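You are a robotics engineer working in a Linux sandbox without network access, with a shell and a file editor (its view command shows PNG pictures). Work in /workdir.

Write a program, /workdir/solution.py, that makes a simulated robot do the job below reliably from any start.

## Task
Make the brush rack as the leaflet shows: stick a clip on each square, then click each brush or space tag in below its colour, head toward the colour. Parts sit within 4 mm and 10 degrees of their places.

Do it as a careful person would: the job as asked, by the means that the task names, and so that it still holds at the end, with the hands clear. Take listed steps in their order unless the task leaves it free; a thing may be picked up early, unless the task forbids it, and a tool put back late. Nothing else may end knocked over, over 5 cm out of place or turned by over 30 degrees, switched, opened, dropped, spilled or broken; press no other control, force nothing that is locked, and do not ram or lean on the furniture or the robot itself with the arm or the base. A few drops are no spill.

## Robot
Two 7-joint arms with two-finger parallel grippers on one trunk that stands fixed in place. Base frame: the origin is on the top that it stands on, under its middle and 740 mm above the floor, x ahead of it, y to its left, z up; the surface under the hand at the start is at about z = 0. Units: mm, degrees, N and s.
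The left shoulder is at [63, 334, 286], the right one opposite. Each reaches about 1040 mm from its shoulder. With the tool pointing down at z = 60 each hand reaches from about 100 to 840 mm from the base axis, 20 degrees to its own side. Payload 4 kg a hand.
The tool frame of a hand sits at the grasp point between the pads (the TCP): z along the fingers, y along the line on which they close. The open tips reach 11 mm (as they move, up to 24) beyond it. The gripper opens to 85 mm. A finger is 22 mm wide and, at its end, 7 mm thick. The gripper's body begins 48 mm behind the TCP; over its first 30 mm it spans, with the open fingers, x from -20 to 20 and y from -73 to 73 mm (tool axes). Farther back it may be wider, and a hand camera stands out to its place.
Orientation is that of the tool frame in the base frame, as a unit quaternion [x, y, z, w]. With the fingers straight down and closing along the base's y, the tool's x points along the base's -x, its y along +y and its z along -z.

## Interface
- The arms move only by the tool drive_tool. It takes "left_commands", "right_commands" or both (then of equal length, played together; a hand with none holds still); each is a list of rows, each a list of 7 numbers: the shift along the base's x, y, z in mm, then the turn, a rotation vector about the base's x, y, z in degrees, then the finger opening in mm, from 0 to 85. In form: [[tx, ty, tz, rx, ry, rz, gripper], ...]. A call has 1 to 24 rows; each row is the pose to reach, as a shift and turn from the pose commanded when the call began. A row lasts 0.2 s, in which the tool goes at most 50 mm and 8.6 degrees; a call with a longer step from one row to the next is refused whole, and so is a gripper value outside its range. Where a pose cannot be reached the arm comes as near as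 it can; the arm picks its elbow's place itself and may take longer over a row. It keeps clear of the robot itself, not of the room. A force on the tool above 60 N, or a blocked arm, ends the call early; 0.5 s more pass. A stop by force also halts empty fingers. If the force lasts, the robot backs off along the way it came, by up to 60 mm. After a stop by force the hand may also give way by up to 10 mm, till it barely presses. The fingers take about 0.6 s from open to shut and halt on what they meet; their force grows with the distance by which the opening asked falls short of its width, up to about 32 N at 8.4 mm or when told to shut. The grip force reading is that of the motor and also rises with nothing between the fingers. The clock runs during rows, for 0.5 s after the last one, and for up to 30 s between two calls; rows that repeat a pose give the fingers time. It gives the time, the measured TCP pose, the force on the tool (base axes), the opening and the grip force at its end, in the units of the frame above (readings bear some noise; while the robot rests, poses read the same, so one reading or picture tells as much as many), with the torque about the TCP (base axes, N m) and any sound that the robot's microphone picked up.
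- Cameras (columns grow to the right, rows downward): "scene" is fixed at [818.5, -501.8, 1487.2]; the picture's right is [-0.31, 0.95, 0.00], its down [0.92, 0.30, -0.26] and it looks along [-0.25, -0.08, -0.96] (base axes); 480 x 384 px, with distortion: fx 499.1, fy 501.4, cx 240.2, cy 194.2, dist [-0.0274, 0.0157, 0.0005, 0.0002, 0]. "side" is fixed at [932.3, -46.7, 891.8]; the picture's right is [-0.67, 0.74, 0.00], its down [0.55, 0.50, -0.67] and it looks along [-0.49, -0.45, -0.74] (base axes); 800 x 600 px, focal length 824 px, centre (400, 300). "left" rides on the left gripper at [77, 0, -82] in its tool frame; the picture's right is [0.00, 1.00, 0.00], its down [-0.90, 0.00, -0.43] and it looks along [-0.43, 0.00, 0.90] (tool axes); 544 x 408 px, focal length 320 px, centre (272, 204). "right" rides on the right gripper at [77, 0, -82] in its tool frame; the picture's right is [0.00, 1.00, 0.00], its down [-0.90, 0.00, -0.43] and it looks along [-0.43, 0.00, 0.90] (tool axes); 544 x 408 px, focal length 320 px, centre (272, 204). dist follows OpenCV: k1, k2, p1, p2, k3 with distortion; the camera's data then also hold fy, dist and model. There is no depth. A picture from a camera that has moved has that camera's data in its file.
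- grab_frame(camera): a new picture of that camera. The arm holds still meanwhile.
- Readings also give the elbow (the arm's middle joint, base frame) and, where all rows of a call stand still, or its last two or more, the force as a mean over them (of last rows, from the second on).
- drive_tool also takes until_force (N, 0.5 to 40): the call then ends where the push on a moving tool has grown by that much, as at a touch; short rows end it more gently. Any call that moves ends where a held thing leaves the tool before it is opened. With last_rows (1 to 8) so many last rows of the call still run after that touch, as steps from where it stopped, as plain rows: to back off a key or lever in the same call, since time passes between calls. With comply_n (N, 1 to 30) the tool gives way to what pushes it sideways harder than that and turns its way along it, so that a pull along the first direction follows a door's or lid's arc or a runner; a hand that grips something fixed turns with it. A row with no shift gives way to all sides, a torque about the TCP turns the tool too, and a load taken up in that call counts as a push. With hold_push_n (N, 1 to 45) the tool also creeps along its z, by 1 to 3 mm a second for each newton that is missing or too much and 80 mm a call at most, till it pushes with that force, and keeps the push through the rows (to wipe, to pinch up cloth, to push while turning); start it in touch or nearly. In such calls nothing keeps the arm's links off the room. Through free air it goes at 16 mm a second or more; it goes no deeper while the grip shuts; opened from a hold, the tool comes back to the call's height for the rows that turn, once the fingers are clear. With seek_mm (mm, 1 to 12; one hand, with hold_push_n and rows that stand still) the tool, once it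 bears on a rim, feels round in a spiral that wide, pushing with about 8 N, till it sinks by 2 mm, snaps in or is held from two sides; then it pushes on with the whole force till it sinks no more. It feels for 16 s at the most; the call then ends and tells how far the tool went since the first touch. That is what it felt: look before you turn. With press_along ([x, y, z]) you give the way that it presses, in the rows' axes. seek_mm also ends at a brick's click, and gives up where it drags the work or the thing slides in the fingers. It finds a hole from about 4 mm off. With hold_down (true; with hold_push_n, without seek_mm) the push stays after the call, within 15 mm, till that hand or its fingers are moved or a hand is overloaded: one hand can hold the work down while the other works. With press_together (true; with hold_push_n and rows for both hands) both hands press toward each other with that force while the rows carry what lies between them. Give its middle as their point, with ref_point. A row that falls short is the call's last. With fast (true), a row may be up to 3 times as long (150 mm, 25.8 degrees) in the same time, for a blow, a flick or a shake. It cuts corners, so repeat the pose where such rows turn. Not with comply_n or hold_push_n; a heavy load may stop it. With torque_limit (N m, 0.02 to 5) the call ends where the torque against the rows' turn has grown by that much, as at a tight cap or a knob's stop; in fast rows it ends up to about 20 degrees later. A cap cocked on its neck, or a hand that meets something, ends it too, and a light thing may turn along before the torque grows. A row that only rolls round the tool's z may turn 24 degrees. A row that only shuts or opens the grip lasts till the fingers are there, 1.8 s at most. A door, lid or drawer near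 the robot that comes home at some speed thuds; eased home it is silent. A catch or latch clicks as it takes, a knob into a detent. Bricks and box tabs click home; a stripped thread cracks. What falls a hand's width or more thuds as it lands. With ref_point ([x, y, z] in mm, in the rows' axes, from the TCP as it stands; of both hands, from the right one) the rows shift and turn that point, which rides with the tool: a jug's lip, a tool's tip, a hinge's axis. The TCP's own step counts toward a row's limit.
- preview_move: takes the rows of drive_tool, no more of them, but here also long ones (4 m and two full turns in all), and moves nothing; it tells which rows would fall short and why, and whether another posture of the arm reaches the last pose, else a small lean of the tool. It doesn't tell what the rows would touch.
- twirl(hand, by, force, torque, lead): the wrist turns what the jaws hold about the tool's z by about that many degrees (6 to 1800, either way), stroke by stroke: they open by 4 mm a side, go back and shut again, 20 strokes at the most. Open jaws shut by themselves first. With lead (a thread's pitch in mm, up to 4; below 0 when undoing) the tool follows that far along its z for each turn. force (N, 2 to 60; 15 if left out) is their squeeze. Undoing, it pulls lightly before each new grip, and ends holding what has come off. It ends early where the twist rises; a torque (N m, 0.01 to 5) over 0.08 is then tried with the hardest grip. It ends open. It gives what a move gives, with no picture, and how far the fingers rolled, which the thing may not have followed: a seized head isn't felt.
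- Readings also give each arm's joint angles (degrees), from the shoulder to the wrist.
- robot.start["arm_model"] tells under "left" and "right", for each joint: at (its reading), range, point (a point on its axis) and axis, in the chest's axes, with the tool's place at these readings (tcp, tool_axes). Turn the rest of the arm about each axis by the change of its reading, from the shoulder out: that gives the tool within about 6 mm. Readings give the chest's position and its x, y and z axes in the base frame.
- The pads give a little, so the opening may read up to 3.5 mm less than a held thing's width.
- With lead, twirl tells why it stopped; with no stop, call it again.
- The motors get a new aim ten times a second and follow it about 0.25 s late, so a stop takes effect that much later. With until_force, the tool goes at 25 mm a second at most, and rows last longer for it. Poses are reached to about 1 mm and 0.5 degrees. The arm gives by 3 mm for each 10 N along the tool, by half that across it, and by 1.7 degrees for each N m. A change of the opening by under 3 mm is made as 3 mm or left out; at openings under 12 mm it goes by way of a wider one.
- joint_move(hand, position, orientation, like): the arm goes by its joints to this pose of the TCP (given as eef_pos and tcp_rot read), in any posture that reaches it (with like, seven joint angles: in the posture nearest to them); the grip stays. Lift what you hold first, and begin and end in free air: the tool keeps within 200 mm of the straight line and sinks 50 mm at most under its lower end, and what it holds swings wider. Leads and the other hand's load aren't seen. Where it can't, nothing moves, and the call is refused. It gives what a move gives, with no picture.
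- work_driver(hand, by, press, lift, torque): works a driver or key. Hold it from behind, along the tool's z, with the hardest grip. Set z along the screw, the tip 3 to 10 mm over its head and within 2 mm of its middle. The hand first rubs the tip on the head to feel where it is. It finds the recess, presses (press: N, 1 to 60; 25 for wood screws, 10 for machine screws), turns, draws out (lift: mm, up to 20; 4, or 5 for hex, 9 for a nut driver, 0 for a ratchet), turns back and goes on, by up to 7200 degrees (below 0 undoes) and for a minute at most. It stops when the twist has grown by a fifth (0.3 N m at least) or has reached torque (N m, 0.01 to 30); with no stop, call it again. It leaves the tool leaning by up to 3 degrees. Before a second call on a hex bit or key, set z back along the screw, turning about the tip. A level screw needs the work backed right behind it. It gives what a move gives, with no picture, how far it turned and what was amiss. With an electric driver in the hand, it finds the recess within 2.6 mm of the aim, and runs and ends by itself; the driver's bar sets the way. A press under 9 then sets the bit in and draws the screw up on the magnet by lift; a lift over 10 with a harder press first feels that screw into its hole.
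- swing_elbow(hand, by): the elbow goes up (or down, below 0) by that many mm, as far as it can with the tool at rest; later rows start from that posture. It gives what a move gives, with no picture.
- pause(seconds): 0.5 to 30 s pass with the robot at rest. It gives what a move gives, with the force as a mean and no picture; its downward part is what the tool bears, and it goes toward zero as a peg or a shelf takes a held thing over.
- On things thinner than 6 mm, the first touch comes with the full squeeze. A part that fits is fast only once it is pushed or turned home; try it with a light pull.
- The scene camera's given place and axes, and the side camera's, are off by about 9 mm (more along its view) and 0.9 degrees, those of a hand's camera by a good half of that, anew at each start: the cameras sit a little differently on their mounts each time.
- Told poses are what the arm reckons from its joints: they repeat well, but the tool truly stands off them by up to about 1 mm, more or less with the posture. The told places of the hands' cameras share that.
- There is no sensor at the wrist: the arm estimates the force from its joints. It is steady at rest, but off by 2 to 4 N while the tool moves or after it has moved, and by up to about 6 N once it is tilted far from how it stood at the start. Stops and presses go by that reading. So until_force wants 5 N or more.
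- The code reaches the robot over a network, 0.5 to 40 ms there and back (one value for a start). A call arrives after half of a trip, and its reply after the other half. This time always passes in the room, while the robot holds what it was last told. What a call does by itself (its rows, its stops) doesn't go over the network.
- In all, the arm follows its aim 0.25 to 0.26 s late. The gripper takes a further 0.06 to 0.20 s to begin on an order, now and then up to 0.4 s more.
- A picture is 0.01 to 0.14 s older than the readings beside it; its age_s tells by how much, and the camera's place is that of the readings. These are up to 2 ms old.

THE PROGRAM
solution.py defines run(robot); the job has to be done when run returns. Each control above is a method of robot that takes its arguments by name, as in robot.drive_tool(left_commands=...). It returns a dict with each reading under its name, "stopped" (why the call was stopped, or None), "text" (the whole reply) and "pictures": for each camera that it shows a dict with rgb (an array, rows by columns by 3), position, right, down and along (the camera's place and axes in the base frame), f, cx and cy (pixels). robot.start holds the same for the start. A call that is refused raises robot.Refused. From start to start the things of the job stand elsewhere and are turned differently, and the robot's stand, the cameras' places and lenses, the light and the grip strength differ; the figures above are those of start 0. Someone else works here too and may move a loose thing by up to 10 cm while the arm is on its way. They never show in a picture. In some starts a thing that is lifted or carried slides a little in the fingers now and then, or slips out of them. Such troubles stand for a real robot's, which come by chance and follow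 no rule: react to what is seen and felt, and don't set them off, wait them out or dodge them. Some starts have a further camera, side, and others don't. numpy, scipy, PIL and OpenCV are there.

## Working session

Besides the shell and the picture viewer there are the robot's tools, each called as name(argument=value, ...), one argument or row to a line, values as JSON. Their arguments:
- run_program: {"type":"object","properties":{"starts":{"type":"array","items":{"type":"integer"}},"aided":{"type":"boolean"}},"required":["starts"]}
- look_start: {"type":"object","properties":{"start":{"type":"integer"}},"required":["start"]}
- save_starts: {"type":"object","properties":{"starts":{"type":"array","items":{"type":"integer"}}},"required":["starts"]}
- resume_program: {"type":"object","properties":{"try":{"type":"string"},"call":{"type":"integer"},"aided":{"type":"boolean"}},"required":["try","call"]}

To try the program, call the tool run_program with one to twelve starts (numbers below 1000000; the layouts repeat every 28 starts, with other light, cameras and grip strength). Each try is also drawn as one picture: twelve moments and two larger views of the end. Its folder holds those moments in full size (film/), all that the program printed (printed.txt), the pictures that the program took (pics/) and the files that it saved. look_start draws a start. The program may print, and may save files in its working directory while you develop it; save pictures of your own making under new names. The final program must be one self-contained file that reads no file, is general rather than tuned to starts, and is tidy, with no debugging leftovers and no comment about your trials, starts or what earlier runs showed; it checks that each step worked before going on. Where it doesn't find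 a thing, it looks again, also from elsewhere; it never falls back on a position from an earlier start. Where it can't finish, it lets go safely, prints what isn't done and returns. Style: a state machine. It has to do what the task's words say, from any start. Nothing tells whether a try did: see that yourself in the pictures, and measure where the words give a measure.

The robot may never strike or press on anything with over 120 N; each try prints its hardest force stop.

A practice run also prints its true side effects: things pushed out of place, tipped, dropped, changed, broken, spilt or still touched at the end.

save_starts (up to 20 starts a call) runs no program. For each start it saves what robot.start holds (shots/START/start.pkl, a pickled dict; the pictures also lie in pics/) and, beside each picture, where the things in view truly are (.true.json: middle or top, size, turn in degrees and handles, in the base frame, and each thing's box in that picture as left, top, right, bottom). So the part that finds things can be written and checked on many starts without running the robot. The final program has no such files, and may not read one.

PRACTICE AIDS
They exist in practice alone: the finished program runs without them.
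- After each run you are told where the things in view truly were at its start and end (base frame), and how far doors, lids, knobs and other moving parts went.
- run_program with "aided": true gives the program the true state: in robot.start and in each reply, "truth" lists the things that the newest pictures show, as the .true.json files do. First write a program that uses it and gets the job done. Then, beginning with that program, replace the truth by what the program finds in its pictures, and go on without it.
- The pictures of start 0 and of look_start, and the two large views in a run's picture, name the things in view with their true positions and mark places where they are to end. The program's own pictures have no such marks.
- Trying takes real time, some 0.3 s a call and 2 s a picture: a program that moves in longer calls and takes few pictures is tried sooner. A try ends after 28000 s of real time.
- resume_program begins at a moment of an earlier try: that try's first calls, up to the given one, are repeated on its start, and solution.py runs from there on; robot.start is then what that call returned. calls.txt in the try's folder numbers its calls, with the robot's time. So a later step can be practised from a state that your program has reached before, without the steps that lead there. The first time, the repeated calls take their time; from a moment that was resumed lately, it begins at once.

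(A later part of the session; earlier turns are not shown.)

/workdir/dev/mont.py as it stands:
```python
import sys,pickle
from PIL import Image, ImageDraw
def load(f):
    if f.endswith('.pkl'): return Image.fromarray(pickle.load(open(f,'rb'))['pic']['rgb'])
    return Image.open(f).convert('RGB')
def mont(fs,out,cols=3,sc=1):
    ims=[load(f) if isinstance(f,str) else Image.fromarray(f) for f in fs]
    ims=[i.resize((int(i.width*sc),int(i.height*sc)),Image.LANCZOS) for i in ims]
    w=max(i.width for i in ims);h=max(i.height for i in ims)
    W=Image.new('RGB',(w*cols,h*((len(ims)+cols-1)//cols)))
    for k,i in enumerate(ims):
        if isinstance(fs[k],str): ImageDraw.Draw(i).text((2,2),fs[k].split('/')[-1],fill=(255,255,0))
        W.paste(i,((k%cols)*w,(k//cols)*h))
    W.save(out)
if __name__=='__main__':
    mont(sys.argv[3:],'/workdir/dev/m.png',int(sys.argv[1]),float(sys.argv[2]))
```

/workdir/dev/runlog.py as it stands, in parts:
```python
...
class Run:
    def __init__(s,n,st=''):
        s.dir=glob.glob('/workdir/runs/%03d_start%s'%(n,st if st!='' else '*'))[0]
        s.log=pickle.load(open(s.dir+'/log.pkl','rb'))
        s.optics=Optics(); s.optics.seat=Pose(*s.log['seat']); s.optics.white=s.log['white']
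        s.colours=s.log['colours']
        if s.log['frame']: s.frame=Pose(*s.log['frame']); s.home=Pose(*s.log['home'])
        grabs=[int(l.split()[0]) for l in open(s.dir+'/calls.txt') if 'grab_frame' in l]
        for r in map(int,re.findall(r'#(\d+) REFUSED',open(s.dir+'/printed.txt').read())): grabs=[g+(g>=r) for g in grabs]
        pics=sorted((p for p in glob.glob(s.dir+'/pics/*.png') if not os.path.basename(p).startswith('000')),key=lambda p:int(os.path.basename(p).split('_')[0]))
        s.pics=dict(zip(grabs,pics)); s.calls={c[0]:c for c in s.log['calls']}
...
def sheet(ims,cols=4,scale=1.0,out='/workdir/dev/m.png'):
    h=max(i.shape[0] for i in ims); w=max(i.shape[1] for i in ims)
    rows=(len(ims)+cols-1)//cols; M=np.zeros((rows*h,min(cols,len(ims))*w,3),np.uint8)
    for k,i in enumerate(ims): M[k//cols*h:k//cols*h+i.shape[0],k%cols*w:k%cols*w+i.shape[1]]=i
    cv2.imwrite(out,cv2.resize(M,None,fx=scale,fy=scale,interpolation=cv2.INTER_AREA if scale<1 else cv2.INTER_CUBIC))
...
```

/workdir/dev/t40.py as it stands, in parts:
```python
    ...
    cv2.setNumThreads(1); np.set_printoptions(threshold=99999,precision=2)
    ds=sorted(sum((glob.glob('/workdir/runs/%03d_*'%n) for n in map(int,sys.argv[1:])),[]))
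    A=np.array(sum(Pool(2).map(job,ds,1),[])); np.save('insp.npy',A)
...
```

run_program(
  starts=[300,301,302,303,304,305,306,307,308,309,310,311],
)

```text
start 300: the program ran to its end; ended at 1641 s after 952 calls; force stops 0; side effects: none; picture: runs/052_start300/film.png
truly, at the start (base frame, mm): beaded brush frame middle [332.0, -650.0, 15.0], turned 90.0 degrees; adhesive brush clip middle [407.0, -1000.0, 15.0], turned 178.0 degrees; adhesive brush clip middle [507.0, -880.0, 15.0], turned 19.0 degrees; adhesive brush clip middle [510.0, -760.0, 15.0], turned -113.0 degrees; adhesive brush clip middle [513.0, -829.0, 15.0], turned -141.0 degrees; adhesive brush clip middle [509.0, -485.0, 15.0], turned -86.0 degrees; adhesive brush clip middle [552.0, -695.0, 12.0], turned -158.0 degrees; adhesive brush clip middle [551.0, -478.0, 13.0], turned -141.0 degrees; adhesive brush clip middle [558.0, -358.0, 11.0], turned 54.0 degrees; ink brush middle [399.0, -259.0, 20.0], turned 98.0 degrees; space tag middle [476.0, -386.0, 14.0], turned 170.0 degrees; ink brush middle [230.0, -1004.0, 20.0], turned -83.0 degrees; ink brush middle [310.0, -401.0, 20.0], turned 88.0 degrees; space tag middle [515.0, -956.0, 14.0], turned 8.0 degrees; ink brush middle [262.0, -1077.0, 18.0], turned 112.0 degrees; ink brush middle [236.0, -352.0, 20.0], turned -96.0 degrees
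truly, at the end (base frame, mm): beaded brush frame middle [333.0, -651.0, 15.0], turned 90.0 degrees; adhesive brush clip middle [311.0, -765.0, 24.0], turned 90.0 degrees; adhesive brush clip middle [311.0, -809.0, 24.0], turned -90.0 degrees; adhesive brush clip middle [312.0, -539.0, 24.0], turned -90.0 degrees; adhesive brush clip middle [312.0, -494.0, 24.0], turned 90.0 degrees; adhesive brush clip middle [311.0, -719.0, 24.0], turned -90.0 degrees; adhesive brush clip middle [311.0, -628.0, 24.0], turned 90.0 degrees; adhesive brush clip middle [311.0, -674.0, 24.0], turned -90.0 degrees; adhesive brush clip middle [311.0, -583.0, 24.0], turned -90.0 degrees; ink brush middle [329.0, -809.0, 29.0], turned 90.0 degrees; space tag middle [324.0, -764.0, 23.0], turned 90.0 degrees; ink brush middle [328.0, -719.0, 29.0], turned 90.0 degrees; ink brush middle [329.0, -675.0, 29.0], turned 89.0 degrees; space tag middle [324.0, -628.0, 23.0], turned 89.0 degrees; ink brush middle [329.0, -583.0, 29.0], turned 89.0 degrees; ink brush middle [329.0, -539.0, 29.0], turned 89.0 degrees
set_aside, the clip of square 2: the part slipped out of the fingers
grasp, the clip of square 2: the part isn't where it was
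place, the clip of square 5: the part slipped out of the fingers
The rack is complete.

start 301: the program ran to its end; ended at 1448 s after 884 calls; force stops 0; side effects: none; picture: runs/052_start301/film.png
truly, at the start (base frame, mm): beaded brush frame middle [330.0, -651.0, 15.0], turned 91.0 degrees; adhesive brush clip middle [452.0, -902.0, 15.0], turned 89.0 degrees; adhesive brush clip middle [557.0, -662.0, 11.0], turned 164.0 degrees; adhesive brush clip middle [480.0, -522.0, 15.0], turned 123.0 degrees; adhesive brush clip middle [425.0, -415.0, 15.0], turned 150.0 degrees; adhesive brush clip middle [480.0, -844.0, 15.0], turned 163.0 degrees; adhesive brush clip middle [505.0, -425.0, 15.0], turned 143.0 degrees; adhesive brush clip middle [529.0, -588.0, 15.0], turned -16.0 degrees; adhesive brush clip middle [549.0, -437.0, 12.0], turned -21.0 degrees; ink brush middle [316.0, -287.0, 20.0], turned -80.0 degrees; space tag middle [463.0, -311.0, 14.0], turned 140.0 degrees; ink brush middle [383.0, -948.0, 20.0], turned -96.0 degrees; ink brush middle [305.0, -402.0, 20.0], turned 89.0 degrees; space tag middle [374.0, -1089.0, 11.0], turned 74.0 degrees; ink brush middle [200.0, -1095.0, 6.0], turned -139.0 degrees; ink brush middle [300.0, -341.0, 20.0], turned 93.0 degrees
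truly, at the end (base frame, mm): beaded brush frame middle [331.0, -652.0, 15.0], turned 91.0 degrees; adhesive brush clip middle [309.0, -765.0, 24.0], turned 91.0 degrees; adhesive brush clip middle [307.0, -495.0, 24.0], turned 91.0 degrees; adhesive brush clip middle [309.0, -675.0, 24.0], turned 91.0 degrees; adhesive brush clip middle [310.0, -809.0, 24.0], turned 91.0 degrees; adhesive brush clip middle [308.0, -631.0, 24.0], turned 91.0 degrees; adhesive brush clip middle [309.0, -721.0, 24.0], turned 91.0 degrees; adhesive brush clip middle [307.0, -540.0, 24.0], turned -90.0 degrees; adhesive brush clip middle [308.0, -585.0, 24.0], turned -89.0 degrees; ink brush middle [328.0, -809.0, 29.0], turned 90.0 degrees; space tag middle [323.0, -765.0, 23.0], turned 90.0 degrees; ink brush middle [327.0, -720.0, 29.0], turned 91.0 degrees; ink brush middle [326.0, -675.0, 29.0], turned 91.0 degrees; space tag middle [322.0, -630.0, 23.0], turned 92.0 degrees; ink brush middle [325.0, -584.0, 29.0], turned 90.0 degrees; ink brush middle [325.0, -539.0, 29.0], turned 91.0 degrees
The rack is complete.

start 302: the program ran to its end; ended at 1327 s after 854 calls; force stops 0; side effects: none; picture: runs/052_start302/film.png
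truly, at the start (base frame, mm): beaded brush frame middle [326.0, -654.0, 15.0], turned 90.0 degrees; adhesive brush clip middle [532.0, -552.0, 15.0], turned 161.0 degrees; adhesive brush clip middle [313.0, -940.0, 15.0], turned -144.0 degrees; adhesive brush clip middle [550.0, -618.0, 11.0], turned 93.0 degrees; adhesive brush clip middle [497.0, -612.0, 15.0], turned 54.0 degrees; adhesive brush clip middle [504.0, -809.0, 15.0], turned -150.0 degrees; adhesive brush clip middle [543.0, -673.0, 13.0], turned 36.0 degrees; adhesive brush clip middle [552.0, -763.0, 10.0], turned 174.0 degrees; adhesive brush clip middle [369.0, -274.0, 15.0], turned -84.0 degrees; ink brush middle [442.0, -342.0, 20.0], turned -166.0 degrees; space tag middle [190.0, -348.0, 10.0], turned 179.0 degrees; ink brush middle [417.0, -1060.0, 20.0], turned 1.0 degrees; ink brush middle [303.0, -405.0, 20.0], turned 88.0 degrees; space tag middle [529.0, -978.0, 14.0], turned 166.0 degrees; ink brush middle [243.0, -1061.0, 20.0], turned -59.0 degrees; ink brush middle [298.0, -344.0, 20.0], turned 92.0 degrees
truly, at the end (base frame, mm): beaded brush frame middle [326.0, -655.0, 15.0], turned 90.0 degrees; adhesive brush clip middle [304.0, -724.0, 24.0], turned 90.0 degrees; adhesive brush clip middle [304.0, -811.0, 24.0], turned -90.0 degrees; adhesive brush clip middle [303.0, -543.0, 24.0], turned 90.0 degrees; adhesive brush clip middle [303.0, -497.0, 24.0], turned -90.0 degrees; adhesive brush clip middle [304.0, -678.0, 24.0], turned 90.0 degrees; adhesive brush clip middle [303.0, -632.0, 24.0], turned 90.0 degrees; adhesive brush clip middle [303.0, -588.0, 24.0], turned 90.0 degrees; adhesive brush clip middle [304.0, -767.0, 24.0], turned 91.0 degrees; ink brush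 middle [322.0, -811.0, 29.0], turned 92.0 degrees; space tag middle [317.0, -767.0, 23.0], turned 89.0 degrees; ink brush middle [321.0, -724.0, 29.0], turned 90.0 degrees; ink brush middle [322.0, -678.0, 29.0], turned 90.0 degrees; space tag middle [316.0, -632.0, 23.0], turned 90.0 degrees; ink brush middle [321.0, -588.0, 29.0], turned 89.0 degrees; ink brush middle [321.0, -543.0, 29.0], turned 90.0 degrees
The rack is complete.

start 303: the program ran to its end; ended at 1239 s after 811 calls; force stops 0; side effects: none; picture: runs/052_start303/film.png
truly, at the start (base frame, mm): beaded brush frame middle [332.0, -650.0, 15.0], turned 90.0 degrees; adhesive brush clip middle [462.0, -1051.0, 15.0], turned 29.0 degrees; adhesive brush clip middle [484.0, -508.0, 15.0], turned 92.0 degrees; adhesive brush clip middle [558.0, -667.0, 7.0], turned -103.0 degrees; adhesive brush clip middle [540.0, -820.0, 15.0], turned 12.0 degrees; adhesive brush clip middle [472.0, -415.0, 15.0], turned 40.0 degrees; adhesive brush clip middle [489.0, -562.0, 15.0], turned -86.0 degrees; adhesive brush clip middle [540.0, -592.0, 15.0], turned -64.0 degrees; adhesive brush clip middle [415.0, -409.0, 15.0], turned 163.0 degrees; ink brush middle [391.0, -276.0, 20.0], turned -111.0 degrees; space tag middle [460.0, -349.0, 14.0], turned 95.0 degrees; ink brush middle [397.0, -954.0, 20.0], turned -130.0 degrees; ink brush middle [560.0, -467.0, 12.0], turned 2.0 degrees; space tag middle [522.0, -909.0, 14.0], turned 143.0 degrees; ink brush middle [251.0, -1072.0, 20.0], turned 88.0 degrees; ink brush middle [305.0, -339.0, 20.0], turned 92.0 degrees
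truly, at the end (base frame, mm): beaded brush frame middle [333.0, -651.0, 15.0], turned 90.0 degrees; adhesive brush clip middle [311.0, -763.0, 24.0], turned 90.0 degrees; adhesive brush clip middle [311.0, -584.0, 24.0], turned 90.0 degrees; adhesive brush clip middle [311.0, -539.0, 24.0], turned -90.0 degrees; adhesive brush clip middle [311.0, -719.0, 24.0], turned -90.0 degrees; adhesive brush clip middle [311.0, -808.0, 24.0], turned -90.0 degrees; adhesive brush clip middle [311.0, -494.0, 24.0], turned -90.0 degrees; adhesive brush clip middle [310.0, -629.0, 24.0], turned -90.0 degrees; adhesive brush clip middle [311.0, -674.0, 24.0], turned 90.0 degrees; ink brush middle [328.0, -808.0, 29.0], turned 90.0 degrees; space tag middle [324.0, -764.0, 23.0], turned 89.0 degrees; ink brush middle [328.0, -718.0, 29.0], turned 91.0 degrees; ink brush middle [328.0, -674.0, 29.0], turned 91.0 degrees; space tag middle [324.0, -629.0, 23.0], turned 90.0 degrees; ink brush middle [328.0, -583.0, 29.0], turned 90.0 degrees; ink brush middle [329.0, -539.0, 29.0], turned 91.0 degrees
The rack is complete.

start 304: the program ran to its end; ended at 1434 s after 889 calls; force stops 0; side effects: none; picture: runs/052_start304/film.png
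truly, at the start (base frame, mm): beaded brush frame middle [332.0, -700.0, 15.0], turned 90.0 degrees; adhesive brush clip middle [447.0, -944.0, 15.0], turned 8.0 degrees; adhesive brush clip middle [530.0, -1076.0, 15.0], turned -101.0 degrees; adhesive brush clip middle [512.0, -736.0, 15.0], turned -63.0 degrees; adhesive brush clip middle [517.0, -475.0, 15.0], turned -57.0 degrees; adhesive brush clip middle [484.0, -679.0, 15.0], turned -110.0 degrees; adhesive brush clip middle [559.0, -347.0, 11.0], turned 75.0 degrees; adhesive brush clip middle [500.0, -614.0, 15.0], turned 50.0 degrees; adhesive brush clip middle [380.0, -282.0, 15.0], turned -136.0 degrees; ink brush middle [315.0, -331.0, 20.0], turned 87.0 degrees; space tag middle [466.0, -332.0, 14.0], turned 69.0 degrees; ink brush middle [171.0, -1028.0, 16.0], turned -90.0 degrees; ink brush middle [310.0, -451.0, 20.0], turned 88.0 degrees; space tag middle [506.0, -914.0, 14.0], turned 157.0 degrees; ink brush middle [209.0, -1118.0, 18.0], turned -48.0 degrees; ink brush middle [194.0, -344.0, 12.0], turned 1.0 degrees
truly, at the end (base frame, mm): beaded brush frame middle [333.0, -701.0, 15.0], turned 90.0 degrees; adhesive brush clip middle [312.0, -859.0, 24.0], turned 90.0 degrees; adhesive brush clip middle [311.0, -724.0, 24.0], turned -90.0 degrees; adhesive brush clip middle [312.0, -634.0, 24.0], turned -90.0 degrees; adhesive brush clip middle [312.0, -769.0, 24.0], turned -90.0 degrees; adhesive brush clip middle [311.0, -679.0, 24.0], turned -90.0 degrees; adhesive brush clip middle [312.0, -589.0, 24.0], turned 90.0 degrees; adhesive brush clip middle [312.0, -544.0, 24.0], turned -90.0 degrees; adhesive brush clip middle [312.0, -814.0, 24.0], turned 90.0 degrees; ink brush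 middle [329.0, -859.0, 29.0], turned 89.0 degrees; space tag middle [325.0, -814.0, 23.0], turned 90.0 degrees; ink brush middle [329.0, -769.0, 29.0], turned 90.0 degrees; ink brush middle [329.0, -723.0, 29.0], turned 91.0 degrees; space tag middle [325.0, -679.0, 23.0], turned 90.0 degrees; ink brush middle [330.0, -634.0, 29.0], turned 91.0 degrees; ink brush middle [329.0, -589.0, 29.0], turned 90.0 degrees
set_aside, the clip of square 1: the part slipped out of the fingers
grasp, the brush or tag of square 4: the part isn't where it was
The rack is complete.

start 305: the program ran to its end; ended at 1368 s after 876 calls; force stops 0; side effects: none; picture: runs/052_start305/film.png
truly, at the start (base frame, mm): beaded brush frame middle [334.0, -653.0, 15.0], turned 90.0 degrees; adhesive brush clip middle [468.0, -1033.0, 15.0], turned 59.0 degrees; adhesive brush clip middle [529.0, -805.0, 15.0], turned 151.0 degrees; adhesive brush clip middle [462.0, -387.0, 15.0], turned -92.0 degrees; adhesive brush clip middle [551.0, -654.0, 14.0], turned 27.0 degrees; adhesive brush clip middle [541.0, -741.0, 15.0], turned -1.0 degrees; adhesive brush clip middle [537.0, -446.0, 15.0], turned -4.0 degrees; adhesive brush clip middle [279.0, -296.0, 15.0], turned -76.0 degrees; adhesive brush clip middle [500.0, -674.0, 15.0], turned 25.0 degrees; ink brush middle [451.0, -267.0, 20.0], turned -61.0 degrees; space tag middle [535.0, -389.0, 14.0], turned -104.0 degrees; ink brush middle [333.0, -1019.0, 20.0], turned 146.0 degrees; ink brush middle [312.0, -403.0, 20.0], turned 88.0 degrees; space tag middle [535.0, -1006.0, 14.0], turned -6.0 degrees; ink brush middle [195.0, -1056.0, 12.0], turned -173.0 degrees; ink brush middle [308.0, -342.0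, 20.0], turned 92.0 degrees
truly, at the end (base frame, mm): beaded brush frame middle [334.0, -654.0, 15.0], turned 90.0 degrees; adhesive brush clip middle [312.0, -767.0, 24.0], turned -90.0 degrees; adhesive brush clip middle [313.0, -586.0, 24.0], turned 90.0 degrees; adhesive brush clip middle [311.0, -811.0, 24.0], turned -90.0 degrees; adhesive brush clip middle [313.0, -542.0, 24.0], turned -90.0 degrees; adhesive brush clip middle [312.0, -722.0, 24.0], turned -90.0 degrees; adhesive brush clip middle [312.0, -631.0, 24.0], turned -90.0 degrees; adhesive brush clip middle [312.0, -676.0, 24.0], turned -90.0 degrees; adhesive brush clip middle [313.0, -496.0, 24.0], turned -90.0 degrees; ink brush middle [329.0, -811.0, 29.0], turned 90.0 degrees; space tag middle [325.0, -767.0, 23.0], turned 90.0 degrees; ink brush middle [330.0, -722.0, 29.0], turned 90.0 degrees; ink brush middle [330.0, -677.0, 29.0], turned 89.0 degrees; space tag middle [326.0, -631.0, 23.0], turned 91.0 degrees; ink brush middle [330.0, -587.0, 29.0], turned 89.0 degrees; ink brush middle [331.0, -542.0, 29.0], turned 89.0 degrees
place, the clip of square 8: the part slipped out of the fingers
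grasp, the brush or tag of square 4: the part slipped out of the fingers
The rack is complete.

start 306: the program ran to its end; ended at 1136 s after 774 calls; force stops 0; side effects: none; picture: runs/052_start306/film.png
truly, at the start (base frame, mm): beaded brush frame middle [324.0, -688.0, 15.0], turned 90.0 degrees; adhesive brush clip middle [470.0, -695.0, 15.0], turned -2.0 degrees; adhesive brush clip middle [403.0, -946.0, 15.0], turned -37.0 degrees; adhesive brush clip middle [526.0, -469.0, 15.0], turned 141.0 degrees; adhesive brush clip middle [534.0, -800.0, 15.0], turned -116.0 degrees; adhesive brush clip middle [525.0, -647.0, 15.0], turned -60.0 degrees; adhesive brush clip middle [516.0, -316.0, 15.0], turned 97.0 degrees; adhesive brush clip middle [535.0, -739.0, 15.0], turned -80.0 degrees; adhesive brush clip middle [454.0, -374.0, 15.0], turned -28.0 degrees; ink brush middle [392.0, -276.0, 20.0], turned 88.0 degrees; space tag middle [222.0, -306.0, 14.0], turned -173.0 degrees; ink brush middle [520.0, -981.0, 20.0], turned -2.0 degrees; ink brush middle [303.0, -438.0, 20.0], turned 88.0 degrees; space tag middle [404.0, -1046.0, 14.0], turned -53.0 degrees; ink brush middle [248.0, -1044.0, 20.0], turned 150.0 degrees; ink brush middle [298.0, -377.0, 20.0], turned 92.0 degrees
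truly, at the end (base frame, mm): beaded brush frame middle [325.0, -689.0, 15.0], turned 90.0 degrees; adhesive brush clip middle [304.0, -532.0, 24.0], turned -90.0 degrees; adhesive brush clip middle [302.0, -757.0, 24.0], turned -90.0 degrees; adhesive brush clip middle [303.0, -667.0, 24.0], turned 90.0 degrees; adhesive brush clip middle [302.0, -711.0, 24.0], turned -91.0 degrees; adhesive brush clip middle [304.0, -577.0, 24.0], turned -90.0 degrees; adhesive brush clip middle [302.0, -846.0, 24.0], turned 90.0 degrees; adhesive brush clip middle [302.0, -801.0, 24.0], turned -90.0 degrees; adhesive brush clip middle [303.0, -623.0, 24.0], turned -90.0 degrees; ink brush middle [320.0, -846.0, 29.0], turned 90.0 degrees; space tag middle [315.0, -801.0, 23.0], turned 92.0 degrees; ink brush middle [320.0, -757.0, 29.0], turned 89.0 degrees; ink brush middle [320.0, -711.0, 29.0], turned 91.0 degrees; space tag middle [316.0, -667.0, 23.0], turned 92.0 degrees; ink brush middle [321.0, -623.0, 29.0], turned 89.0 degrees; ink brush middle [321.0, -578.0, 29.0], turned 88.0 degrees
The rack is complete.

start 307: the program ran to its end; ended at 1280 s after 833 calls; force stops 0; side effects: none; picture: runs/052_start307/film.png
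truly, at the start (base frame, mm): beaded brush frame middle [332.0, -650.0, 15.0], turned 90.0 degrees; adhesive brush clip middle [540.0, -789.0, 15.0], turned 33.0 degrees; adhesive brush clip middle [507.0, -859.0, 15.0], turned -78.0 degrees; adhesive brush clip middle [540.0, -637.0, 15.0], turned 33.0 degrees; adhesive brush clip middle [532.0, -440.0, 15.0], turned 178.0 degrees; adhesive brush clip middle [514.0, -396.0, 15.0], turned -142.0 degrees; adhesive brush clip middle [489.0, -674.0, 15.0], turned 99.0 degrees; adhesive brush clip middle [443.0, -391.0, 15.0], turned 161.0 degrees; adhesive brush clip middle [540.0, -686.0, 15.0], turned 133.0 degrees; ink brush middle [231.0, -271.0, 20.0], turned -83.0 degrees; space tag middle [468.0, -288.0, 14.0], turned -55.0 degrees; ink brush middle [190.0, -977.0, 16.0], turned -111.0 degrees; ink brush middle [193.0, -407.0, 16.0], turned -87.0 degrees; space tag middle [469.0, -973.0, 14.0], turned -51.0 degrees; ink brush middle [323.0, -1076.0, 20.0], turned 80.0 degrees; ink brush middle [305.0, -339.0, 20.0], turned 92.0 degrees
truly, at the end (base frame, mm): beaded brush frame middle [333.0, -651.0, 15.0], turned 90.0 degrees; adhesive brush clip middle [310.0, -629.0, 24.0], turned -90.0 degrees; adhesive brush clip middle [310.0, -584.0, 24.0], turned -90.0 degrees; adhesive brush clip middle [310.0, -538.0, 24.0], turned -90.0 degrees; adhesive brush clip middle [311.0, -720.0, 24.0], turned 91.0 degrees; adhesive brush clip middle [310.0, -764.0, 24.0], turned 90.0 degrees; adhesive brush clip middle [311.0, -494.0, 24.0], turned 91.0 degrees; adhesive brush clip middle [311.0, -809.0, 24.0], turned 90.0 degrees; adhesive brush clip middle [310.0, -674.0, 24.0], turned 90.0 degrees; ink brush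 middle [328.0, -809.0, 29.0], turned 89.0 degrees; space tag middle [324.0, -764.0, 23.0], turned 91.0 degrees; ink brush middle [328.0, -720.0, 29.0], turned 90.0 degrees; ink brush middle [328.0, -674.0, 29.0], turned 90.0 degrees; space tag middle [324.0, -629.0, 23.0], turned 89.0 degrees; ink brush middle [328.0, -584.0, 29.0], turned 89.0 degrees; ink brush middle [328.0, -539.0, 29.0], turned 89.0 degrees
The rack is complete.

start 308: the program ran to its end; ended at 1221 s after 821 calls; force stops 0; side effects: none; picture: runs/052_start308/film.png
truly, at the start (base frame, mm): beaded brush frame middle [332.0, -650.0, 15.0], turned 90.0 degrees; adhesive brush clip middle [491.0, -943.0, 15.0], turned 127.0 degrees; adhesive brush clip middle [413.0, -893.0, 15.0], turned -115.0 degrees; adhesive brush clip middle [527.0, -585.0, 15.0], turned 73.0 degrees; adhesive brush clip middle [540.0, -808.0, 15.0], turned 171.0 degrees; adhesive brush clip middle [544.0, -870.0, 15.0], turned 155.0 degrees; adhesive brush clip middle [498.0, -875.0, 15.0], turned -105.0 degrees; adhesive brush clip middle [500.0, -530.0, 15.0], turned 90.0 degrees; adhesive brush clip middle [417.0, -409.0, 15.0], turned -58.0 degrees; ink brush middle [434.0, -226.0, 18.0], turned 164.0 degrees; space tag middle [528.0, -396.0, 14.0], turned -94.0 degrees; ink brush middle [248.0, -1049.0, 20.0], turned 69.0 degrees; ink brush middle [419.0, -345.0, 20.0], turned 94.0 degrees; space tag middle [447.0, -973.0, 14.0], turned 176.0 degrees; ink brush middle [410.0, -1084.0, 17.0], turned 104.0 degrees; ink brush middle [242.0, -230.0, 19.0], turned 96.0 degrees
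truly, at the end (base frame, mm): beaded brush frame middle [333.0, -651.0, 15.0], turned 90.0 degrees; adhesive brush clip middle [311.0, -674.0, 24.0], turned 90.0 degrees; adhesive brush clip middle [310.0, -808.0, 24.0], turned -90.0 degrees; adhesive brush clip middle [310.0, -494.0, 24.0], turned 90.0 degrees; adhesive brush clip middle [311.0, -719.0, 24.0], turned 90.0 degrees; adhesive brush clip middle [311.0, -628.0, 24.0], turned -90.0 degrees; adhesive brush clip middle [311.0, -584.0, 24.0], turned -90.0 degrees; adhesive brush clip middle [310.0, -539.0, 24.0], turned 90.0 degrees; adhesive brush clip middle [310.0, -764.0, 24.0], turned -90.0 degrees; ink brush middle [328.0, -808.0, 29.0], turned 90.0 degrees; space tag middle [323.0, -764.0, 23.0], turned 90.0 degrees; ink brush middle [328.0, -720.0, 29.0], turned 89.0 degrees; ink brush middle [328.0, -674.0, 29.0], turned 90.0 degrees; space tag middle [324.0, -628.0, 23.0], turned 88.0 degrees; ink brush middle [328.0, -585.0, 29.0], turned 88.0 degrees; ink brush middle [328.0, -539.0, 29.0], turned 88.0 degrees
The rack is complete.

start 309: the program ran to its end; ended at 1196 s after 790 calls; force stops 0; side effects: none; picture: runs/052_start309/film.png
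truly, at the start (base frame, mm): beaded brush frame middle [332.0, -650.0, 15.0], turned 90.0 degrees; adhesive brush clip middle [558.0, -900.0, 11.0], turned -141.0 degrees; adhesive brush clip middle [541.0, -565.0, 15.0], turned -22.0 degrees; adhesive brush clip middle [519.0, -435.0, 15.0], turned -175.0 degrees; adhesive brush clip middle [559.0, -854.0, 11.0], turned -161.0 degrees; adhesive brush clip middle [477.0, -875.0, 15.0], turned -10.0 degrees; adhesive brush clip middle [507.0, -657.0, 15.0], turned 21.0 degrees; adhesive brush clip middle [500.0, -530.0, 15.0], turned 90.0 degrees; adhesive brush clip middle [405.0, -228.0, 15.0], turned -136.0 degrees; ink brush middle [290.0, -274.0, 20.0], turned 91.0 degrees; space tag middle [508.0, -299.0, 14.0], turned 128.0 degrees; ink brush middle [314.0, -961.0, 20.0], turned 88.0 degrees; ink brush middle [310.0, -401.0, 20.0], turned 88.0 degrees; space tag middle [464.0, -1003.0, 14.0], turned 56.0 degrees; ink brush middle [353.0, -1084.0, 16.0], turned 71.0 degrees; ink brush middle [305.0, -339.0, 20.0], turned 92.0 degrees
truly, at the end (base frame, mm): beaded brush frame middle [333.0, -651.0, 15.0], turned 90.0 degrees; adhesive brush clip middle [311.0, -539.0, 24.0], turned 90.0 degrees; adhesive brush clip middle [311.0, -719.0, 24.0], turned -90.0 degrees; adhesive brush clip middle [311.0, -674.0, 24.0], turned 90.0 degrees; adhesive brush clip middle [311.0, -629.0, 24.0], turned 90.0 degrees; adhesive brush clip middle [311.0, -809.0, 24.0], turned -90.0 degrees; adhesive brush clip middle [311.0, -584.0, 24.0], turned -90.0 degrees; adhesive brush clip middle [312.0, -494.0, 24.0], turned 90.0 degrees; adhesive brush clip middle [311.0, -764.0, 24.0], turned 90.0 degrees; ink brush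 middle [329.0, -809.0, 29.0], turned 90.0 degrees; space tag middle [324.0, -764.0, 23.0], turned 90.0 degrees; ink brush middle [329.0, -720.0, 29.0], turned 88.0 degrees; ink brush middle [329.0, -674.0, 29.0], turned 90.0 degrees; space tag middle [325.0, -629.0, 23.0], turned 89.0 degrees; ink brush middle [329.0, -584.0, 29.0], turned 89.0 degrees; ink brush middle [328.0, -539.0, 29.0], turned 90.0 degrees
The rack is complete.

start 310: the program ran to its end; ended at 1280 s after 831 calls; force stops 0; side effects: none; picture: runs/052_start310/film.png
truly, at the start (base frame, mm): beaded brush frame middle [332.0, -650.0, 15.0], turned 90.0 degrees; adhesive brush clip middle [535.0, -616.0, 15.0], turned 86.0 degrees; adhesive brush clip middle [459.0, -1031.0, 15.0], turned -124.0 degrees; adhesive brush clip middle [528.0, -687.0, 15.0], turned -175.0 degrees; adhesive brush clip middle [496.0, -538.0, 15.0], turned 108.0 degrees; adhesive brush clip middle [482.0, -768.0, 15.0], turned 98.0 degrees; adhesive brush clip middle [495.0, -826.0, 15.0], turned -155.0 degrees; adhesive brush clip middle [483.0, -433.0, 15.0], turned -54.0 degrees; adhesive brush clip middle [454.0, -375.0, 15.0], turned 99.0 degrees; ink brush middle [240.0, -228.0, 20.0], turned -95.0 degrees; space tag middle [563.0, -291.0, 6.0], turned -3.0 degrees; ink brush middle [339.0, -1083.0, 17.0], turned -107.0 degrees; ink brush middle [310.0, -401.0, 20.0], turned 88.0 degrees; space tag middle [522.0, -942.0, 14.0], turned -28.0 degrees; ink brush middle [234.0, -975.0, 18.0], turned 74.0 degrees; ink brush middle [305.0, -339.0, 20.0], turned 92.0 degrees
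truly, at the end (base frame, mm): beaded brush frame middle [333.0, -651.0, 15.0], turned 90.0 degrees; adhesive brush clip middle [311.0, -584.0, 24.0], turned 90.0 degrees; adhesive brush clip middle [310.0, -764.0, 24.0], turned -90.0 degrees; adhesive brush clip middle [310.0, -629.0, 24.0], turned 91.0 degrees; adhesive brush clip middle [310.0, -494.0, 24.0], turned 90.0 degrees; adhesive brush clip middle [310.0, -673.0, 24.0], turned 91.0 degrees; adhesive brush clip middle [310.0, -540.0, 24.0], turned 90.0 degrees; adhesive brush clip middle [311.0, -719.0, 24.0], turned -90.0 degrees; adhesive brush clip middle [310.0, -808.0, 24.0], turned 90.0 degrees; ink brush middle [328.0, -808.0, 29.0], turned 91.0 degrees; space tag middle [324.0, -764.0, 23.0], turned 90.0 degrees; ink brush middle [328.0, -719.0, 29.0], turned 90.0 degrees; ink brush middle [328.0, -673.0, 29.0], turned 89.0 degrees; space tag middle [324.0, -630.0, 23.0], turned 89.0 degrees; ink brush middle [329.0, -584.0, 29.0], turned 89.0 degrees; ink brush middle [328.0, -540.0, 29.0], turned 90.0 degrees
grasp, the brush or tag of square 1: the part isn't where it was
The rack is complete.

start 311: the program ran to its end; ended at 1291 s after 823 calls; force stops 0; side effects: none; picture: runs/052_start311/film.png
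truly, at the start (base frame, mm): beaded brush frame middle [327.0, -663.0, 15.0], turned 89.0 degrees; adhesive brush clip middle [504.0, -577.0, 15.0], turned 21.0 degrees; adhesive brush clip middle [545.0, -979.0, 11.0], turned 64.0 degrees; adhesive brush clip middle [524.0, -703.0, 15.0], turned 60.0 degrees; adhesive brush clip middle [548.0, -807.0, 11.0], turned -5.0 degrees; adhesive brush clip middle [490.0, -852.0, 15.0], turned -8.0 degrees; adhesive brush clip middle [542.0, -325.0, 15.0], turned 10.0 degrees; adhesive brush clip middle [457.0, -411.0, 15.0], turned 83.0 degrees; adhesive brush clip middle [500.0, -301.0, 15.0], turned 59.0 degrees; ink brush middle [269.0, -261.0, 20.0], turned -110.0 degrees; space tag middle [411.0, -233.0, 14.0], turned 22.0 degrees; ink brush middle [357.0, -1084.0, 20.0], turned 85.0 degrees; ink brush middle [327.0, -403.0, 20.0], turned 89.0 degrees; space tag middle [453.0, -923.0, 14.0], turned 70.0 degrees; ink brush middle [405.0, -1022.0, 20.0], turned -106.0 degrees; ink brush middle [306.0, -352.0, 20.0], turned 91.0 degrees
truly, at the end (base frame, mm): beaded brush frame middle [328.0, -664.0, 15.0], turned 89.0 degrees; adhesive brush clip middle [309.0, -506.0, 24.0], turned -91.0 degrees; adhesive brush clip middle [307.0, -641.0, 24.0], turned 89.0 degrees; adhesive brush clip middle [306.0, -687.0, 24.0], turned 89.0 degrees; adhesive brush clip middle [308.0, -597.0, 24.0], turned -91.0 degrees; adhesive brush clip middle [309.0, -550.0, 24.0], turned -91.0 degrees; adhesive brush clip middle [305.0, -776.0, 24.0], turned -90.0 degrees; adhesive brush clip middle [305.0, -821.0, 24.0], turned 89.0 degrees; adhesive brush clip middle [306.0, -730.0, 24.0], turned -91.0 degrees; ink brush middle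 [322.0, -822.0, 29.0], turned 89.0 degrees; space tag middle [318.0, -776.0, 23.0], turned 88.0 degrees; ink brush middle [324.0, -730.0, 29.0], turned 90.0 degrees; ink brush middle [324.0, -687.0, 29.0], turned 90.0 degrees; space tag middle [321.0, -642.0, 23.0], turned 89.0 degrees; ink brush middle [326.0, -597.0, 29.0], turned 89.0 degrees; ink brush middle [327.0, -550.0, 29.0], turned 90.0 degrees
The rack is complete.
```

```bash
cd /workdir && cp solution.py dev/final_052.py && ls runs/052_start300 runs/052_start300/film && python -c "
import cv2; print(cv2.imread('runs/052_start300/film.png').shape)"; tail -3 runs/052_start300/calls.txt | cut -c1-250
```

```text
runs/052_start300:
calls.txt
film
film.png
pics
printed.txt
solution.py

runs/052_start300/film:
00_0s.png
01_54s.png
02_105s.png
03_151s.png
04_268s.png
05_382s.png
06_586s.png
07_806s.png
08_994s.png
09_1163s.png
10_1434s.png
11_1641s.png
(1000, 1280, 3)
950 1634.3 s grab_frame
951 1635.9 s drive_tool
952 1641.3 s joint_move
```

View /workdir/runs/052_start300/film.png

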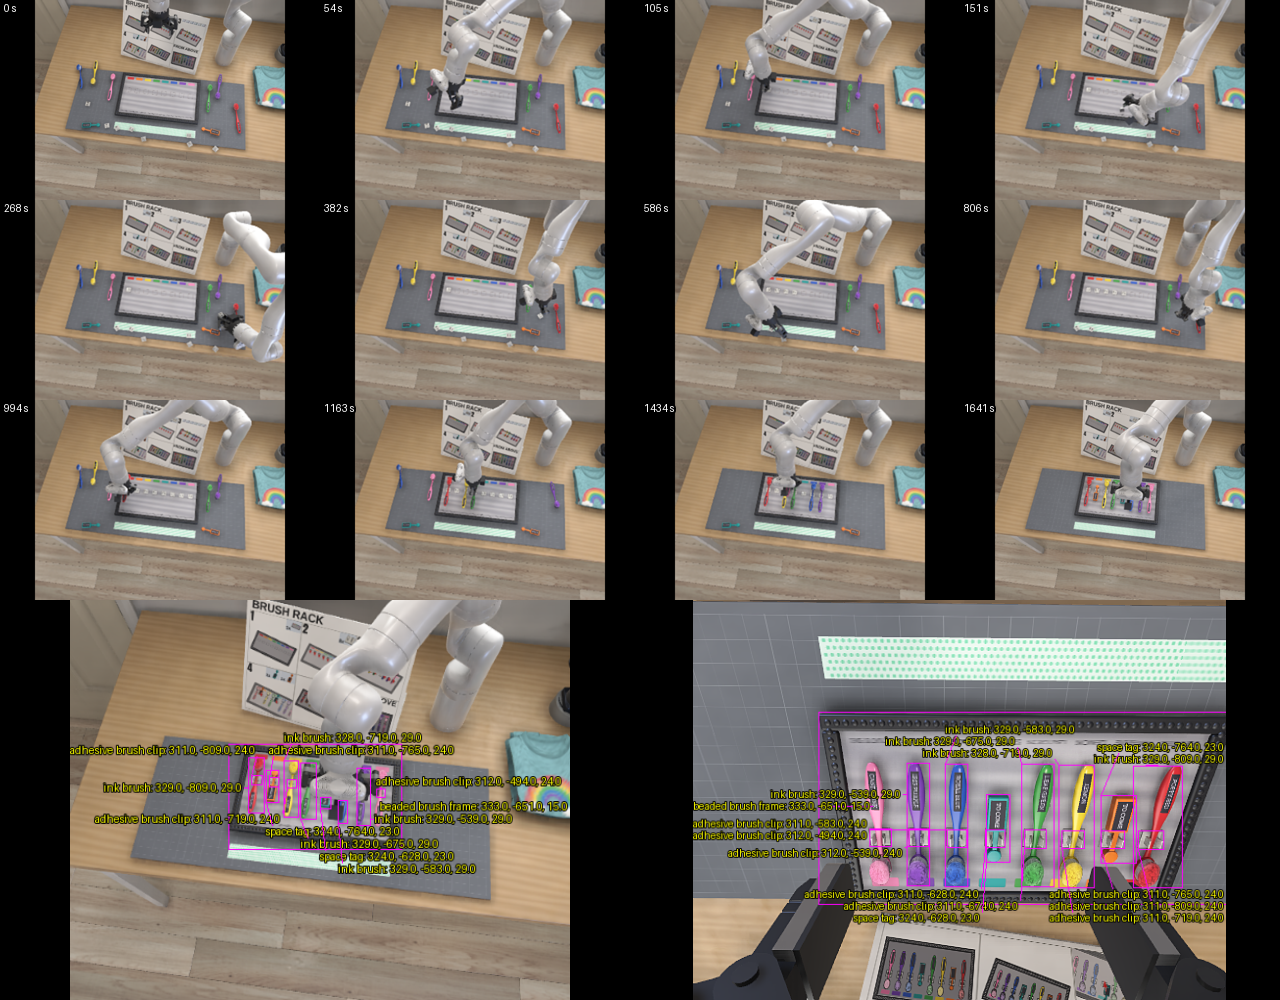

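```bash
cd /workdir/dev && cat > t42.py <<'E'
from runlog import *
ims=[]
for d in sorted(glob.glob('/workdir/runs/%03d_*'%int(sys.argv[1]))):
    p=max(glob.glob(d+'/pics/*.png'),key=lambda p:int(os.path.basename(p).split('_')[0])); im=cv2.imread(p)
    cv2.putText(im,d[-3:],(4,28),0,1,(0,255,255),2); ims.append(im)
sheet(ims,4,0.65)
E
python t42.py 52
```

```text
(no output)
```

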